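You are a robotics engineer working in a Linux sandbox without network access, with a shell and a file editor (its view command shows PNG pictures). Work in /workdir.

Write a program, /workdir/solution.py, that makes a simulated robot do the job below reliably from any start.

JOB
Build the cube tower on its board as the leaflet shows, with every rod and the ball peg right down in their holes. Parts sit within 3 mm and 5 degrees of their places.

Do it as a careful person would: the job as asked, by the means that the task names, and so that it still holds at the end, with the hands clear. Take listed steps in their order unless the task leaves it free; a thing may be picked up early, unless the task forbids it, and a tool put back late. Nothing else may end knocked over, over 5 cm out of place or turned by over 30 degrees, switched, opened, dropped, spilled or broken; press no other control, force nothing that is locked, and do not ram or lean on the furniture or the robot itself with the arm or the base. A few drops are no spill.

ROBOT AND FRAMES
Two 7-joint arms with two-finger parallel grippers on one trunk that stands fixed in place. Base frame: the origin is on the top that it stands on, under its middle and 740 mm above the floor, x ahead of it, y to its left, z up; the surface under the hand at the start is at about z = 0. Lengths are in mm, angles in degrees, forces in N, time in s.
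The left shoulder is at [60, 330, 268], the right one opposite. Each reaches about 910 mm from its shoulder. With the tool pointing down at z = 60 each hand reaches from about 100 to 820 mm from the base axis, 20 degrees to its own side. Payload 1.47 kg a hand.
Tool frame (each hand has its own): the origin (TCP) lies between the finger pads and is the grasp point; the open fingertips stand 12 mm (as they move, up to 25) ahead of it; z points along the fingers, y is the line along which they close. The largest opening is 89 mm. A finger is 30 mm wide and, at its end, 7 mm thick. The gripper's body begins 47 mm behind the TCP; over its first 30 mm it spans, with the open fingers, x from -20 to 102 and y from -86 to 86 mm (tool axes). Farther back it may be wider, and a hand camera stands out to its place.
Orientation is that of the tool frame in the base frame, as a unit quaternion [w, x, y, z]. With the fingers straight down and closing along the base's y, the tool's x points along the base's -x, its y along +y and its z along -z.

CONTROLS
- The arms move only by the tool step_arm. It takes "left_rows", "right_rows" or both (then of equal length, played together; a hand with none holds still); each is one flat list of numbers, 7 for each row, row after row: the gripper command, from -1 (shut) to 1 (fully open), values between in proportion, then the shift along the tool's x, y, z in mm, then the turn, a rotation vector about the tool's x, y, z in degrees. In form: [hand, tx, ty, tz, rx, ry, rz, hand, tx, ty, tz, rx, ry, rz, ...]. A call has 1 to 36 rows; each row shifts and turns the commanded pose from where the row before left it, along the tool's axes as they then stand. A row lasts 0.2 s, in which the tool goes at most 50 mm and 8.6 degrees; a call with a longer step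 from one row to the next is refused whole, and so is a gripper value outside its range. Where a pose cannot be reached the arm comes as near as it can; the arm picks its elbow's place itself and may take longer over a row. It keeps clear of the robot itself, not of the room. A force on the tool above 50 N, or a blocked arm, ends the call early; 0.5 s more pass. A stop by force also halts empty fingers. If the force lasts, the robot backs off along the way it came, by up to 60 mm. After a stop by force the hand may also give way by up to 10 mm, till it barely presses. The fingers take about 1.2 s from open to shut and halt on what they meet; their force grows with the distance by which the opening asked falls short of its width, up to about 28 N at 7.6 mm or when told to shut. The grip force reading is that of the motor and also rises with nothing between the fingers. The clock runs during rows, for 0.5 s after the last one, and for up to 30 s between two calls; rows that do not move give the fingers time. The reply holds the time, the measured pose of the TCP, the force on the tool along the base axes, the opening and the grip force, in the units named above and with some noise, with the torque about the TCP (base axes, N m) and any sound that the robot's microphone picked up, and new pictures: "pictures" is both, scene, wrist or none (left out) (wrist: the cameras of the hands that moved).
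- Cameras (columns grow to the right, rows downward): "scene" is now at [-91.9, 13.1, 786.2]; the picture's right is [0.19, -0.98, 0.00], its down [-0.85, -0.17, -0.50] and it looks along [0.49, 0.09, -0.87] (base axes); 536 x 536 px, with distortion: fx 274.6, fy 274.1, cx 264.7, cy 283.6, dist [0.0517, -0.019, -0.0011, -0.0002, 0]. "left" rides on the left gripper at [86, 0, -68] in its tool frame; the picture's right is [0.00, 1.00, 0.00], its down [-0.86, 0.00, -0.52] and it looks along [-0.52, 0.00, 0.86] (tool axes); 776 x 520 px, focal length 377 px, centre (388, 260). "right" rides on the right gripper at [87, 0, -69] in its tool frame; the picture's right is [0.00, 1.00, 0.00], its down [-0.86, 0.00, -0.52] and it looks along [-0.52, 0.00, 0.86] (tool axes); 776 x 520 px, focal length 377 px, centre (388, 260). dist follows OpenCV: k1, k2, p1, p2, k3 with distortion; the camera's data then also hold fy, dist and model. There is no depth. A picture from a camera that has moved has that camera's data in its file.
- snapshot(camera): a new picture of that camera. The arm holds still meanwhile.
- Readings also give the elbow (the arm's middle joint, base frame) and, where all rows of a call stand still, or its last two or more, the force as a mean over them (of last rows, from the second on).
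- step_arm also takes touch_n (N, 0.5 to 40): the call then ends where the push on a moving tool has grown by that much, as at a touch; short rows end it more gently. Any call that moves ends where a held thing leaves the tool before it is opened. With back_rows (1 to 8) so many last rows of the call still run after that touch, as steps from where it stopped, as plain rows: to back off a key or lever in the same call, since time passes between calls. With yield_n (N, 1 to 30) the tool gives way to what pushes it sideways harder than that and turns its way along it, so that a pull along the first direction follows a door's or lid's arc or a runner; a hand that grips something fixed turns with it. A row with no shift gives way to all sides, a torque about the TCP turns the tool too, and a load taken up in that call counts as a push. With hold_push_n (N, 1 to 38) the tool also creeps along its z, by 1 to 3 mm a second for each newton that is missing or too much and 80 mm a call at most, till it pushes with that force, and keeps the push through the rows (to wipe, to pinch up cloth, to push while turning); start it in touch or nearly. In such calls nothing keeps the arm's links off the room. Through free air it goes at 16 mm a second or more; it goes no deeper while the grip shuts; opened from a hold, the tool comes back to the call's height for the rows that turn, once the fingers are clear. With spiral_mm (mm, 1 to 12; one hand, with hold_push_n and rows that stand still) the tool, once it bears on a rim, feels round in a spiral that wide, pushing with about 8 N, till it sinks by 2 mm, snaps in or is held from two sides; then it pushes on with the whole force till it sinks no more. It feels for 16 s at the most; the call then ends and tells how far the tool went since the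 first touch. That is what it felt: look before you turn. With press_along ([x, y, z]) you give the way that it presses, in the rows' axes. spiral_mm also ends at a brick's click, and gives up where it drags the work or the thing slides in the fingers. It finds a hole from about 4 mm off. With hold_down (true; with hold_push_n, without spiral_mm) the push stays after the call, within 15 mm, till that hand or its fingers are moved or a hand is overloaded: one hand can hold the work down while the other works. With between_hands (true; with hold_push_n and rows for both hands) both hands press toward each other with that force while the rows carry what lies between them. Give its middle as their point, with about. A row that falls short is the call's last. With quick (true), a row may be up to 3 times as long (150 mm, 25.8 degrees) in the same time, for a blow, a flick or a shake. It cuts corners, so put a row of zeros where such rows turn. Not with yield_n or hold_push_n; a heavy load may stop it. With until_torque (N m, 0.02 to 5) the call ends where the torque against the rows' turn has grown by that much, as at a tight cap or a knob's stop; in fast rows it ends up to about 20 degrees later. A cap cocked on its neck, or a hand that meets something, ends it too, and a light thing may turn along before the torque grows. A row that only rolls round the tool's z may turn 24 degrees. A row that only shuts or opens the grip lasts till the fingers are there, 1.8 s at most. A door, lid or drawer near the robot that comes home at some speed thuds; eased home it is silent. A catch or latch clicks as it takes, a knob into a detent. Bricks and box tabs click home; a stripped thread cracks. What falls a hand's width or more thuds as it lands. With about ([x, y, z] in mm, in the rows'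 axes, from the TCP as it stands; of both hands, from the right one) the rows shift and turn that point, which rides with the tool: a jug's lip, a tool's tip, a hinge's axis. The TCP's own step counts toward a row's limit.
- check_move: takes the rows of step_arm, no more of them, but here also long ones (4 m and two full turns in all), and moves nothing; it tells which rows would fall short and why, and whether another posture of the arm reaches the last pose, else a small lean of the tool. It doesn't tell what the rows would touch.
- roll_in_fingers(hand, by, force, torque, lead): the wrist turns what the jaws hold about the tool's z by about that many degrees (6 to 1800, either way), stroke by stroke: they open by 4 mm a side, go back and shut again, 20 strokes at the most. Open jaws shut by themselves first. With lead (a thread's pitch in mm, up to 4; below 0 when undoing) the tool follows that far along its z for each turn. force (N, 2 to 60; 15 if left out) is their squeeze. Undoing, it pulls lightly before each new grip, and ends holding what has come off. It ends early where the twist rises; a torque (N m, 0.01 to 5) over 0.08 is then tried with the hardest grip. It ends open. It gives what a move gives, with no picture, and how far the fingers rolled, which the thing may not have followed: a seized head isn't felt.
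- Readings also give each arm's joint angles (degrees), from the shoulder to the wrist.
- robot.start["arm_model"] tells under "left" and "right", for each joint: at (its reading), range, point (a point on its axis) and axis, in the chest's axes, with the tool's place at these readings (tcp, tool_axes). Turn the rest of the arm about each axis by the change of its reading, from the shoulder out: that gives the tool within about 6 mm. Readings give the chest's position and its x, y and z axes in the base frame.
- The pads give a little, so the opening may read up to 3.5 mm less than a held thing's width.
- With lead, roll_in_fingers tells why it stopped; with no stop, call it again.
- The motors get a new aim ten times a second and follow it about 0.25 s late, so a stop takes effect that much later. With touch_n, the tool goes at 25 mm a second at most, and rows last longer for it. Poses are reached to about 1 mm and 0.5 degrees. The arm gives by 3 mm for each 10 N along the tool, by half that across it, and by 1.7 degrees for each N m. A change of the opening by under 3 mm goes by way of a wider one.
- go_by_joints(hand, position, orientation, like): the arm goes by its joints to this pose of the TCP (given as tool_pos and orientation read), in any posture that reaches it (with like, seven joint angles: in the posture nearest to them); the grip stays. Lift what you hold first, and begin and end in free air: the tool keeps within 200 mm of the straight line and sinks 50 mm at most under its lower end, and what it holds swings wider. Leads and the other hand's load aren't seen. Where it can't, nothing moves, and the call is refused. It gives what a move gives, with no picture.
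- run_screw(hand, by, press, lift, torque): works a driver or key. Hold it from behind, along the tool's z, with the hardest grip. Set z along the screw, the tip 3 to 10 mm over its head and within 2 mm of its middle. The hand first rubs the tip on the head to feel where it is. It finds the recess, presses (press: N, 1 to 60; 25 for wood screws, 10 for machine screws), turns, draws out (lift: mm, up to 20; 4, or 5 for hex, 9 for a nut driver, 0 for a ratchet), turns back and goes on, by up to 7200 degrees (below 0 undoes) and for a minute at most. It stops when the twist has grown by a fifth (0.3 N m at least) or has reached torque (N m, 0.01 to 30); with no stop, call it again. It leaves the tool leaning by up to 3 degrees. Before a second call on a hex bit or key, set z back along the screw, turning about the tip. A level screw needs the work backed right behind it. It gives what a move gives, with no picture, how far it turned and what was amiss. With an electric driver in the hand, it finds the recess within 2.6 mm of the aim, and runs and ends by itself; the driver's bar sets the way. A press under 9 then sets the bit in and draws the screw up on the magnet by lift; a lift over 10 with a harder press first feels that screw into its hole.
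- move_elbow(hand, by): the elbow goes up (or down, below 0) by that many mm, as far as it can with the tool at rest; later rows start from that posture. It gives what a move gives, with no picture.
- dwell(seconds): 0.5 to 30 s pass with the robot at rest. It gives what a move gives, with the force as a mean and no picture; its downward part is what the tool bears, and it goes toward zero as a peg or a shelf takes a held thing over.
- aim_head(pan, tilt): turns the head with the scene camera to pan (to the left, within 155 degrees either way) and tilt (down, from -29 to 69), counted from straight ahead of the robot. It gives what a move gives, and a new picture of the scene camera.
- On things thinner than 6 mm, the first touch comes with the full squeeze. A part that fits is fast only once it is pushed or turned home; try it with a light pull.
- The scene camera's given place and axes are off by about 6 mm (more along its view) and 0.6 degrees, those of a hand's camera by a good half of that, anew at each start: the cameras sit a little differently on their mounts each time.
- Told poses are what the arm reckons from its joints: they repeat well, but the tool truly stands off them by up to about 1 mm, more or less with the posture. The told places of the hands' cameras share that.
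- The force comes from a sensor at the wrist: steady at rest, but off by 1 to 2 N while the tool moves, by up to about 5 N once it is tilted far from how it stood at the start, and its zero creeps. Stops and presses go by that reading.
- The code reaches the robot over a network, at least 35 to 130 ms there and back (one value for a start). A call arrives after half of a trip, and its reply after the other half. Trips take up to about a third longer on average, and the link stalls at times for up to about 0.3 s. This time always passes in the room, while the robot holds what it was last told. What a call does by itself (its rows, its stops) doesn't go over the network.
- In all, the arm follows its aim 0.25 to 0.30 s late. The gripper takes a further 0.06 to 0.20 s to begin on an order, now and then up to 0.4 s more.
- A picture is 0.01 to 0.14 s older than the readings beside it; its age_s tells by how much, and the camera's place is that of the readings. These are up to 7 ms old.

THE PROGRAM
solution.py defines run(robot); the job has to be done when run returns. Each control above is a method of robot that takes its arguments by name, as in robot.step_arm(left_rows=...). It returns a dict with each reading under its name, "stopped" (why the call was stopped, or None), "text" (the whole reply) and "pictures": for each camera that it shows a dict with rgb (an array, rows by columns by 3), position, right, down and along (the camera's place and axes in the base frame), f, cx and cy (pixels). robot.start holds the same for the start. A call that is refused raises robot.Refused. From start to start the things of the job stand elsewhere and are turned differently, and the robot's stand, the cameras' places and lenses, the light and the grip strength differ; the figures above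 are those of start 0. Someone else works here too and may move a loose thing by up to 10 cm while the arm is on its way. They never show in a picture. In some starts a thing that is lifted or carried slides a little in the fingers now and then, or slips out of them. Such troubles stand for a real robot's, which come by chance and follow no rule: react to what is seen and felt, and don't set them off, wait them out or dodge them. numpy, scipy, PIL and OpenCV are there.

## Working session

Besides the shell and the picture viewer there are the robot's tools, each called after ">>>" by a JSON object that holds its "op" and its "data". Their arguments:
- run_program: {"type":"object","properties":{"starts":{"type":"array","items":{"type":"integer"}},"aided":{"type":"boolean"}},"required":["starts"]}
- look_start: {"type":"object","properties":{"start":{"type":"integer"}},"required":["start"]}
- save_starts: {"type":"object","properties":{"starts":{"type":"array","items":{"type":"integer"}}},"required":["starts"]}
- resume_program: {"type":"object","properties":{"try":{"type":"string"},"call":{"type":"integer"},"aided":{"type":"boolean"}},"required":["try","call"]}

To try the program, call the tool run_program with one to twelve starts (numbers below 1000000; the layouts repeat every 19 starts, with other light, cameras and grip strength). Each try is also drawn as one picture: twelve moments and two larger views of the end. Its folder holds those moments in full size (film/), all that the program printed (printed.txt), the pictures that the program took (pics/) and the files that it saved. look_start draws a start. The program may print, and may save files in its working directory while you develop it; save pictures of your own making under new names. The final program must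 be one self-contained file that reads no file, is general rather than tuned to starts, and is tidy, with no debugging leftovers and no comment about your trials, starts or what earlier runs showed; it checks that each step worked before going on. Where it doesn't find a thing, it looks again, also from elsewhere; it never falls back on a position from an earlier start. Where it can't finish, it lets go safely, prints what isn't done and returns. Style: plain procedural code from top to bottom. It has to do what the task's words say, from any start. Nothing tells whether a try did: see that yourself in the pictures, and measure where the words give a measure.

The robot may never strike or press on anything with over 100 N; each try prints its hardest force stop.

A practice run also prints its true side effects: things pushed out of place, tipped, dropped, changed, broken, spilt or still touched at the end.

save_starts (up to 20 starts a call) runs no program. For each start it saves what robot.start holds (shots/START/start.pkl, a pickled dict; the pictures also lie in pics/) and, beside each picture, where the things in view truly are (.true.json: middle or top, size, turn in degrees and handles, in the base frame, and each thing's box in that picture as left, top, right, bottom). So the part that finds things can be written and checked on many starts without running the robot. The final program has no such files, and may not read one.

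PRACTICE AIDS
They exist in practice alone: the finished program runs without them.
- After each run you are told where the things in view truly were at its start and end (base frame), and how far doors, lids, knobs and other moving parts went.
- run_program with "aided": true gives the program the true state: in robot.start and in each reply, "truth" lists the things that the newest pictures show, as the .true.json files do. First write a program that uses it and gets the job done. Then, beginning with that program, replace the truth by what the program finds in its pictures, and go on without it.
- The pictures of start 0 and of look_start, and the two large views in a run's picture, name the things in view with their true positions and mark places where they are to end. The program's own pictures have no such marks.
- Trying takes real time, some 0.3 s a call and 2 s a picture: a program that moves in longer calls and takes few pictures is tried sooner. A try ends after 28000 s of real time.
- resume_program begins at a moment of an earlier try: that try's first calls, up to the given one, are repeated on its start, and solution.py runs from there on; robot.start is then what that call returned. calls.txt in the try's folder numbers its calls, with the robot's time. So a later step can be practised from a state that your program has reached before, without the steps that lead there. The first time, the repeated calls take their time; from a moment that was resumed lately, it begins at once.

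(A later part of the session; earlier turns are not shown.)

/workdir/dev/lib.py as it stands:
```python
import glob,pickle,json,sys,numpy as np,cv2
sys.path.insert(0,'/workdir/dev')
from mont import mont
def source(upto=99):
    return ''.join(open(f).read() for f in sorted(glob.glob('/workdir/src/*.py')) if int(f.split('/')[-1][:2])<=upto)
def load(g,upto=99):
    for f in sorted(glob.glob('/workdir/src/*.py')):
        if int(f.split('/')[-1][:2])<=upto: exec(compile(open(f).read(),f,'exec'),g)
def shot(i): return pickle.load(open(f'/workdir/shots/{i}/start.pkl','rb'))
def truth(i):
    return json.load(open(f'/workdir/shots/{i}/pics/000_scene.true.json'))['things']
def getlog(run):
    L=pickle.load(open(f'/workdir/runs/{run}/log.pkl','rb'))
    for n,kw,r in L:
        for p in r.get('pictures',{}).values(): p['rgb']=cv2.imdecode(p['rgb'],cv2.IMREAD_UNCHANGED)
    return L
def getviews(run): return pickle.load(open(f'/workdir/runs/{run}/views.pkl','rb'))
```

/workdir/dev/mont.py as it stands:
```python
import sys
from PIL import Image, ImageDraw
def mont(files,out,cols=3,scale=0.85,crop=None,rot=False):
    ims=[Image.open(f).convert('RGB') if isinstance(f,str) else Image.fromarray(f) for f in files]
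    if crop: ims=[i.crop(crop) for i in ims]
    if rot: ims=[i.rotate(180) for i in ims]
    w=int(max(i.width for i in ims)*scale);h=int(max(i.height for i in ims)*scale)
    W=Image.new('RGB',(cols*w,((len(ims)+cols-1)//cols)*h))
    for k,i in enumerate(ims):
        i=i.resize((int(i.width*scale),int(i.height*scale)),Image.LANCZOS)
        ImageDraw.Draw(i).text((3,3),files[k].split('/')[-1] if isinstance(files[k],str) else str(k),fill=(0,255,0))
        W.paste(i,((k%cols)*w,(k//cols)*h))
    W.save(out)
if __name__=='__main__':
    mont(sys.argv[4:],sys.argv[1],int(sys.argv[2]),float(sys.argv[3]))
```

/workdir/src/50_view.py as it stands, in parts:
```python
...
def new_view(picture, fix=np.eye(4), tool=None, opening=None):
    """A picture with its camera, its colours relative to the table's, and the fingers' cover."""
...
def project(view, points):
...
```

>>> {"op": "run_program", "data": {"starts": [20,21,22,23,25,26,27,28]}}

```text
start 20: the program ran to its end; ended at 53 s after 37 calls; force stops 0; side effects: none; picture: runs/006_start20/film.png
truly, at the start (base frame, mm): silver rod middle [237.0, 297.0, 32.0], turned -97.0 degrees; silver rod middle [231.0, 253.0, 32.0], turned -97.0 degrees; silver rod middle [226.0, 210.0, 32.0], turned -97.0 degrees; silver rod middle [280.0, 291.0, 32.0], turned -97.0 degrees; brown two-cube link middle [365.0, 332.0, 14.0], turned 105.0 degrees; brown two-cube link middle [498.0, 168.0, 14.0], turned 66.0 degrees; silver rod middle [275.0, 248.0, 32.0], turned -97.0 degrees; silver rod middle [269.0, 204.0, 32.0], turned -97.0 degrees; silver rod middle [171.0, -122.0, 32.0], turned -87.0 degrees; silver rod middle [173.0, -166.0, 32.0], turned -87.0 degrees; red three-cube link middle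 [501.0, -35.0, 14.0], turned -52.0 degrees; red three-cube link middle [557.0, -264.0, 14.0], turned -132.0 degrees; silver rod middle [175.0, -210.0, 32.0], turned -87.0 degrees; silver rod middle [215.0, -120.0, 32.0], turned -87.0 degrees; red three-cube link middle [152.0, 30.0, 14.0], turned -103.0 degrees; silver rod middle [217.0, -164.0, 32.0], turned -87.0 degrees
truly, at the end (base frame, mm): silver rod middle [237.0, 297.0, 32.0], turned -97.0 degrees; silver rod middle [231.0, 253.0, 32.0], turned -97.0 degrees; silver rod middle [226.0, 210.0, 32.0], turned -97.0 degrees; silver rod middle [280.0, 291.0, 32.0], turned -97.0 degrees; brown two-cube link middle [365.0, 332.0, 14.0], turned 105.0 degrees; brown two-cube link middle [498.0, 168.0, 14.0], turned 66.0 degrees; silver rod middle [275.0, 248.0, 32.0], turned -97.0 degrees; silver rod middle [269.0, 204.0, 32.0], turned -97.0 degrees; silver rod middle [171.0, -122.0, 32.0], turned -87.0 degrees; silver rod middle [173.0, -166.0, 32.0], turned -87.0 degrees; red three-cube link middle [501.0, -35.0, 14.0], turned -52.0 degrees; red three-cube link middle [557.0, -264.0, 14.0], turned -132.0 degrees; silver rod middle [175.0, -210.0, 32.0], turned -87.0 degrees; silver rod middle [215.0, -120.0, 32.0], turned -87.0 degrees; red three-cube link middle [152.0, 30.0, 14.0], turned -103.0 degrees; silver rod middle [217.0, -164.0, 32.0], turned -87.0 degrees
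board left 4 15.9
wall 622.0 632.0
leaflet left 1 19.4
survey left 4 30.0
board right 4 44.7
survey right 4 53.3
real 70 s, cpu 2 s, calls 38

start 21: the program ran to its end; ended at 47 s after 37 calls; force stops 0; side effects: none; picture: runs/006_start21/film.png
truly, at the start (base frame, mm): silver rod middle [214.0, 166.0, 32.0], turned -122.0 degrees; brown two-cube link middle [358.0, 188.0, 14.0], turned 106.0 degrees; brown two-cube link middle [444.0, 192.0, 14.0], turned -77.0 degrees; silver rod middle [216.0, -282.0, 32.0], turned -69.0 degrees; red three-cube link middle [358.0, -304.0, 14.0], turned -80.0 degrees; red three-cube link middle [446.0, -281.0, 14.0], turned -65.0 degrees; silver rod middle [232.0, -323.0, 32.0], turned -69.0 degrees; red three-cube link middle [448.0, -106.0, 14.0], turned -138.0 degrees; silver rod middle [257.0, -266.0, 32.0], turned -69.0 degrees; brown cube middle [376.0, 318.0, 14.0], turned 121.0 degrees; yellow ball peg middle [273.0, -307.0, 29.0], turned -69.0 degrees; leaflet middle [614.0, -80.0, 133.0], turned -90.0 degrees; tower board middle [285.0, -80.0, 10.0], turned -90.0 degrees; rod rack middle [209.0, 117.0, 10.0], turned -122.0 degrees; rod rack middle [237.0, -274.0, 10.0], turned -69.0 degrees
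truly, at the end (base frame, mm): silver rod middle [214.0, 166.0, 32.0], turned -122.0 degrees; silver rod middle [191.0, 128.0, 32.0], turned -122.0 degrees; silver rod middle [168.0, 91.0, 32.0], turned -122.0 degrees; silver rod middle [251.0, 143.0, 32.0], turned -122.0 degrees; brown two-cube link middle [358.0, 188.0, 14.0], turned 106.0 degrees; brown two-cube link middle [444.0, 192.0, 14.0], turned -77.0 degrees; silver rod middle [228.0, 105.0, 32.0], turned -122.0 degrees; silver rod middle [205.0, 68.0, 32.0], turned -122.0 degrees; silver rod middle [200.0, -241.0, 32.0], turned -69.0 degrees; silver rod middle [216.0, -282.0, 32.0], turned -69.0 degrees; red three-cube link middle [358.0, -304.0, 14.0], turned -80.0 degrees; red three-cube link middle [446.0, -281.0, 14.0], turned -65.0 degrees; silver rod middle [232.0, -323.0, 32.0], turned -69.0 degrees; silver rod middle [241.0, -225.0, 32.0], turned -69.0 degrees; red three-cube link middle [448.0, -106.0, 14.0], turned -138.0 degrees; silver rod middle [257.0, -266.0, 32.0], turned -69.0 degrees
board left 4 15.0
wall 511.0 521.0
leaflet left 1 18.0
survey left 4 25.9
board right 4 39.3
survey right 4 47.3
real 67 s, cpu 2 s, calls 38

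start 22: the program ran to its end; ended at 49 s after 37 calls; force stops 0; side effects: none; picture: runs/006_start22/film.png
truly, at the start (base frame, mm): silver rod middle [275.0, 154.0, 32.0], turned -102.0 degrees; silver rod middle [266.0, 111.0, 32.0], turned -102.0 degrees; silver rod middle [257.0, 68.0, 32.0], turned -102.0 degrees; silver rod middle [318.0, 145.0, 32.0], turned -102.0 degrees; brown two-cube link middle [241.0, 311.0, 14.0], turned 42.0 degrees; brown two-cube link middle [424.0, 108.0, 14.0], turned -40.0 degrees; silver rod middle [309.0, 102.0, 32.0], turned -102.0 degrees; silver rod middle [300.0, 59.0, 32.0], turned -102.0 degrees; silver rod middle [257.0, -233.0, 32.0], turned -96.0 degrees; silver rod middle [252.0, -277.0, 32.0], turned -96.0 degrees; red three-cube link middle [422.0, -296.0, 14.0], turned -74.0 degrees; red three-cube link middle [521.0, -311.0, 14.0], turned -71.0 degrees; silver rod middle [248.0, -320.0, 32.0], turned -96.0 degrees; silver rod middle [301.0, -238.0, 32.0], turned -96.0 degrees; red three-cube link middle [490.0, -48.0, 14.0], turned 83.0 degrees; silver rod middle [296.0, -281.0, 32.0], turned -96.0 degrees
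truly, at the end (base frame, mm): silver rod middle [275.0, 154.0, 32.0], turned -102.0 degrees; silver rod middle [266.0, 111.0, 32.0], turned -102.0 degrees; silver rod middle [257.0, 68.0, 32.0], turned -102.0 degrees; silver rod middle [318.0, 145.0, 32.0], turned -102.0 degrees; brown two-cube link middle [241.0, 311.0, 14.0], turned 42.0 degrees; brown two-cube link middle [424.0, 108.0, 14.0], turned -40.0 degrees; silver rod middle [309.0, 102.0, 32.0], turned -102.0 degrees; silver rod middle [300.0, 59.0, 32.0], turned -102.0 degrees; silver rod middle [257.0, -233.0, 32.0], turned -96.0 degrees; silver rod middle [252.0, -277.0, 32.0], turned -96.0 degrees; red three-cube link middle [422.0, -296.0, 14.0], turned -74.0 degrees; red three-cube link middle [521.0, -311.0, 14.0], turned -71.0 degrees; silver rod middle [248.0, -320.0, 32.0], turned -96.0 degrees; silver rod middle [301.0, -238.0, 32.0], turned -96.0 degrees; red three-cube link middle [490.0, -48.0, 14.0], turned 83.0 degrees; silver rod middle [296.0, -281.0, 32.0], turned -96.0 degrees
board left 4 15.4
wall 510.77176616707663 509.0
leaflet left 1 18.6
survey left 4 26.4
board right 4 40.4
survey right 4 48.8
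real 66 s, cpu 2 s, calls 38

start 23: the program ran to its end; ended at 51 s after 37 calls; force stops 0; side effects: none; picture: runs/006_start23/film.png
truly, at the start (base frame, mm): silver rod middle [313.0, 144.0, 32.0], turned -94.0 degrees; silver rod middle [310.0, 100.0, 32.0], turned -94.0 degrees; silver rod middle [307.0, 56.0, 32.0], turned -94.0 degrees; silver rod middle [357.0, 141.0, 32.0], turned -94.0 degrees; brown two-cube link middle [282.0, 321.0, 14.0], turned -19.0 degrees; brown two-cube link middle [473.0, 76.0, 14.0], turned 22.0 degrees; silver rod middle [354.0, 97.0, 32.0], turned -94.0 degrees; silver rod middle [351.0, 53.0, 32.0], turned -94.0 degrees; silver rod middle [304.0, -221.0, 32.0], turned -111.0 degrees; silver rod middle [288.0, -262.0, 32.0], turned -111.0 degrees; red three-cube link middle [540.0, -408.0, 14.0], turned 176.0 degrees; red three-cube link middle [488.0, -290.0, 14.0], turned -151.0 degrees; silver rod middle [272.0, -303.0, 32.0], turned -111.0 degrees; silver rod middle [345.0, -237.0, 32.0], turned -111.0 degrees; red three-cube link middle [497.0, -169.0, 14.0], turned -51.0 degrees; silver rod middle [329.0, -277.0, 32.0], turned -111.0 degrees
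truly, at the end (base frame, mm): silver rod middle [313.0, 144.0, 32.0], turned -94.0 degrees; silver rod middle [310.0, 100.0, 32.0], turned -94.0 degrees; silver rod middle [307.0, 56.0, 32.0], turned -94.0 degrees; silver rod middle [357.0, 141.0, 32.0], turned -94.0 degrees; brown two-cube link middle [282.0, 321.0, 14.0], turned -19.0 degrees; brown two-cube link middle [473.0, 76.0, 14.0], turned 22.0 degrees; silver rod middle [354.0, 97.0, 32.0], turned -94.0 degrees; silver rod middle [351.0, 53.0, 32.0], turned -94.0 degrees; silver rod middle [304.0, -221.0, 32.0], turned -111.0 degrees; silver rod middle [288.0, -262.0, 32.0], turned -111.0 degrees; red three-cube link middle [540.0, -408.0, 14.0], turned 176.0 degrees; red three-cube link middle [488.0, -290.0, 14.0], turned -151.0 degrees; silver rod middle [272.0, -303.0, 32.0], turned -111.0 degrees; silver rod middle [345.0, -237.0, 32.0], turned -111.0 degrees; red three-cube link middle [497.0, -169.0, 14.0], turned -51.0 degrees; silver rod middle [329.0, -277.0, 32.0], turned -111.0 degrees
board left 4 15.5
wall 520.0 530.0
leaflet left 1 18.7
survey left 4 28.0
board right 4 42.5
survey right 4 51.0
real 69 s, cpu 2 s, calls 38

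start 25: the program ran to its end; ended at 52 s after 37 calls; force stops 0; side effects: none; picture: runs/006_start25/film.png
truly, at the start (base frame, mm): silver rod middle [109.0, 35.0, 32.0], turned -93.0 degrees; silver rod middle [106.0, -9.0, 32.0], turned -93.0 degrees; silver rod middle [104.0, -53.0, 32.0], turned -93.0 degrees; silver rod middle [153.0, 32.0, 32.0], turned -93.0 degrees; brown two-cube link middle [82.0, 196.0, 14.0], turned -161.0 degrees; brown two-cube link middle [485.0, 173.0, 14.0], turned 43.0 degrees; silver rod middle [150.0, -12.0, 32.0], turned -93.0 degrees; silver rod middle [147.0, -56.0, 32.0], turned -93.0 degrees; silver rod middle [203.0, -296.0, 32.0], turned -67.0 degrees; silver rod middle [220.0, -337.0, 32.0], turned -67.0 degrees; red three-cube link middle [395.0, -376.0, 14.0], turned 93.0 degrees; red three-cube link middle [489.0, -485.0, 14.0], turned -124.0 degrees; silver rod middle [237.0, -377.0, 32.0], turned -67.0 degrees; silver rod middle [243.0, -279.0, 32.0], turned -67.0 degrees; red three-cube link middle [435.0, -84.0, 14.0], turned 81.0 degrees; silver rod middle [260.0, -320.0, 32.0], turned -67.0 degrees
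truly, at the end (base frame, mm): silver rod middle [109.0, 35.0, 32.0], turned -93.0 degrees; silver rod middle [106.0, -9.0, 32.0], turned -93.0 degrees; silver rod middle [104.0, -53.0, 32.0], turned -93.0 degrees; silver rod middle [153.0, 32.0, 32.0], turned -93.0 degrees; brown two-cube link middle [82.0, 196.0, 14.0], turned -161.0 degrees; brown two-cube link middle [485.0, 173.0, 14.0], turned 43.0 degrees; silver rod middle [150.0, -12.0, 32.0], turned -93.0 degrees; silver rod middle [147.0, -56.0, 32.0], turned -93.0 degrees; silver rod middle [203.0, -296.0, 32.0], turned -67.0 degrees; silver rod middle [220.0, -337.0, 32.0], turned -67.0 degrees; red three-cube link middle [395.0, -376.0, 14.0], turned 93.0 degrees; red three-cube link middle [489.0, -485.0, 14.0], turned -124.0 degrees; silver rod middle [237.0, -377.0, 32.0], turned -67.0 degrees; silver rod middle [243.0, -279.0, 32.0], turned -67.0 degrees; red three-cube link middle [435.0, -84.0, 14.0], turned 81.0 degrees; silver rod middle [260.0, -320.0, 32.0], turned -67.0 degrees
board left 4 14.0
wall 469.0 476.0
leaflet left 1 17.3
survey left 4 26.5
board right 4 41.9
survey right 4 51.8
real 68 s, cpu 2 s, calls 38

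start 26: the program ran to its end; ended at 52 s after 40 calls; force stops 0; side effects: none; picture: runs/006_start26/film.png
truly, at the start (base frame, mm): silver rod middle [150.0, 185.0, 32.0], turned -60.0 degrees; silver rod middle [171.0, 146.0, 32.0], turned -60.0 degrees; silver rod middle [193.0, 108.0, 32.0], turned -60.0 degrees; silver rod middle [188.0, 206.0, 32.0], turned -60.0 degrees; brown two-cube link middle [198.0, 290.0, 14.0], turned 6.0 degrees; brown two-cube link middle [386.0, 189.0, 14.0], turned -148.0 degrees; silver rod middle [210.0, 168.0, 32.0], turned -60.0 degrees; silver rod middle [231.0, 130.0, 32.0], turned -60.0 degrees; silver rod middle [301.0, -249.0, 32.0], turned -78.0 degrees; silver rod middle [311.0, -292.0, 32.0], turned -78.0 degrees; red three-cube link middle [192.0, -223.0, 14.0], turned 98.0 degrees; red three-cube link middle [495.0, -399.0, 14.0], turned 81.0 degrees; silver rod middle [320.0, -335.0, 32.0], turned -78.0 degrees; silver rod middle [344.0, -240.0, 32.0], turned -78.0 degrees; red three-cube link middle [475.0, -5.0, 14.0], turned 87.0 degrees; silver rod middle [354.0, -283.0, 32.0], turned -78.0 degrees
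truly, at the end (base frame, mm): silver rod middle [150.0, 185.0, 32.0], turned -60.0 degrees; silver rod middle [171.0, 146.0, 32.0], turned -60.0 degrees; silver rod middle [193.0, 108.0, 32.0], turned -60.0 degrees; silver rod middle [188.0, 206.0, 32.0], turned -60.0 degrees; brown two-cube link middle [198.0, 290.0, 14.0], turned 6.0 degrees; brown two-cube link middle [386.0, 189.0, 14.0], turned -148.0 degrees; silver rod middle [210.0, 168.0, 32.0], turned -60.0 degrees; silver rod middle [231.0, 130.0, 32.0], turned -60.0 degrees; silver rod middle [301.0, -249.0, 32.0], turned -78.0 degrees; silver rod middle [311.0, -292.0, 32.0], turned -78.0 degrees; red three-cube link middle [192.0, -223.0, 14.0], turned 98.0 degrees; red three-cube link middle [495.0, -399.0, 14.0], turned 81.0 degrees; silver rod middle [320.0, -335.0, 32.0], turned -78.0 degrees; silver rod middle [344.0, -240.0, 32.0], turned -78.0 degrees; red three-cube link middle [475.0, -5.0, 14.0], turned 87.0 degrees; silver rod middle [354.0, -283.0, 32.0], turned -78.0 degrees
board left 4 18.3
wall 586.0 596.0
leaflet left 1 21.6
survey left 4 30.2
board right 4 43.8
survey right 4 52.0
real 71 s, cpu 2 s, calls 41

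start 27: the program ran to its end; ended at 54 s after 39 calls; force stops 0; side effects: none; picture: runs/006_start27/film.png
truly, at the start (base frame, mm): silver rod middle [298.0, 255.0, 32.0], turned -100.0 degrees; silver rod middle [291.0, 211.0, 32.0], turned -100.0 degrees; silver rod middle [284.0, 168.0, 32.0], turned -100.0 degrees; silver rod middle [342.0, 247.0, 32.0], turned -100.0 degrees; brown two-cube link middle [412.0, 351.0, 14.0], turned 23.0 degrees; brown two-cube link middle [461.0, 269.0, 14.0], turned 10.0 degrees; silver rod middle [334.0, 204.0, 32.0], turned -100.0 degrees; silver rod middle [327.0, 160.0, 32.0], turned -100.0 degrees; silver rod middle [316.0, -128.0, 32.0], turned -95.0 degrees; silver rod middle [312.0, -172.0, 32.0], turned -95.0 degrees; red three-cube link middle [186.0, -204.0, 14.0], turned 23.0 degrees; red three-cube link middle [433.0, -306.0, 14.0], turned 79.0 degrees; silver rod middle [308.0, -216.0, 32.0], turned -95.0 degrees; silver rod middle [359.0, -132.0, 32.0], turned -95.0 degrees; red three-cube link middle [462.0, -161.0, 14.0], turned 86.0 degrees; silver rod middle [356.0, -175.0, 32.0], turned -95.0 degrees
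truly, at the end (base frame, mm): silver rod middle [298.0, 255.0, 32.0], turned -100.0 degrees; silver rod middle [291.0, 211.0, 32.0], turned -100.0 degrees; silver rod middle [284.0, 168.0, 32.0], turned -100.0 degrees; silver rod middle [342.0, 247.0, 32.0], turned -100.0 degrees; brown two-cube link middle [412.0, 351.0, 14.0], turned 23.0 degrees; brown two-cube link middle [461.0, 269.0, 14.0], turned 10.0 degrees; silver rod middle [334.0, 204.0, 32.0], turned -100.0 degrees; silver rod middle [327.0, 160.0, 32.0], turned -100.0 degrees; silver rod middle [316.0, -128.0, 32.0], turned -95.0 degrees; silver rod middle [312.0, -172.0, 32.0], turned -95.0 degrees; red three-cube link middle [186.0, -204.0, 14.0], turned 23.0 degrees; red three-cube link middle [433.0, -306.0, 14.0], turned 79.0 degrees; silver rod middle [308.0, -216.0, 32.0], turned -95.0 degrees; silver rod middle [359.0, -132.0, 32.0], turned -95.0 degrees; red three-cube link middle [462.0, -161.0, 14.0], turned 86.0 degrees; silver rod middle [356.0, -175.0, 32.0], turned -95.0 degrees
board left 4 18.4
wall 455 None
leaflet left 1 21.3
survey left 4 32.8
board right 4 45.9
survey right 4 54.2
real 76 s, cpu 2 s, calls 40

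start 28: the program ran to its end; ended at 50 s after 37 calls; force stops 0; side effects: none; picture: runs/006_start28/film.png
truly, at the start (base frame, mm): silver rod middle [360.0, 172.0, 32.0], turned -96.0 degrees; silver rod middle [355.0, 128.0, 32.0], turned -96.0 degrees; silver rod middle [351.0, 85.0, 32.0], turned -96.0 degrees; silver rod middle [404.0, 167.0, 32.0], turned -96.0 degrees; brown two-cube link middle [263.0, 312.0, 14.0], turned 147.0 degrees; brown two-cube link middle [526.0, 282.0, 14.0], turned 173.0 degrees; silver rod middle [399.0, 123.0, 32.0], turned -96.0 degrees; silver rod middle [394.0, 80.0, 32.0], turned -96.0 degrees; silver rod middle [327.0, -226.0, 32.0], turned -102.0 degrees; silver rod middle [318.0, -269.0, 32.0], turned -102.0 degrees; red three-cube link middle [116.0, -152.0, 14.0], turned 70.0 degrees; red three-cube link middle [513.0, -285.0, 14.0], turned 70.0 degrees; silver rod middle [309.0, -312.0, 32.0], turned -102.0 degrees; silver rod middle [370.0, -235.0, 32.0], turned -102.0 degrees; red three-cube link middle [506.0, -19.0, 14.0], turned 75.0 degrees; silver rod middle [361.0, -278.0, 32.0], turned -102.0 degrees
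truly, at the end (base frame, mm): silver rod middle [360.0, 172.0, 32.0], turned -96.0 degrees; silver rod middle [355.0, 128.0, 32.0], turned -96.0 degrees; silver rod middle [351.0, 85.0, 32.0], turned -96.0 degrees; silver rod middle [404.0, 167.0, 32.0], turned -96.0 degrees; brown two-cube link middle [263.0, 312.0, 14.0], turned 147.0 degrees; brown two-cube link middle [526.0, 282.0, 14.0], turned 173.0 degrees; silver rod middle [399.0, 123.0, 32.0], turned -96.0 degrees; silver rod middle [394.0, 80.0, 32.0], turned -96.0 degrees; silver rod middle [327.0, -226.0, 32.0], turned -102.0 degrees; silver rod middle [318.0, -269.0, 32.0], turned -102.0 degrees; red three-cube link middle [116.0, -152.0, 14.0], turned 70.0 degrees; red three-cube link middle [513.0, -285.0, 14.0], turned 70.0 degrees; silver rod middle [309.0, -312.0, 32.0], turned -102.0 degrees; silver rod middle [370.0, -235.0, 32.0], turned -102.0 degrees; red three-cube link middle [506.0, -19.0, 14.0], turned 75.0 degrees; silver rod middle [361.0, -278.0, 32.0], turned -102.0 degrees
board left 4 15.3
wall 520.0 533.0
leaflet left 1 18.4
survey left 4 27.0
board right 4 41.6
survey right 4 50.2
real 66 s, cpu 2 s, calls 38
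```

```bash
cd /workdir/dev; cat > t_h.py <<'E'
from lib import *
load(globals())
ims=[]
B={'005_start15':(285,-130),'006_start21':(285,-80),'006_start26':(335,-30),'006_start27':(335,20)}
for run,b in B.items():
    V=getviews(run)
    for k in (1,2,10):
        tag,h,tool,op,raw=V[k];v=new_view(raw,np.eye(4),tool,op)
        for d in ((0,0),(50,-50),(-50,50)):
            p=project(v,np.array([b[0]+d[0],b[1]+d[1],20.])).astype(int)
            c=raw['rgb'][max(0,p[1]-26):p[1]+26,p[0]-26:p[0]+26]
            ims.append(cv2.resize(c,(208,208),interpolation=cv2.INTER_CUBIC))
mont(ims,'../v/a.png',9,1)
E
python3 t_h.py
```

```text
(no output)
```

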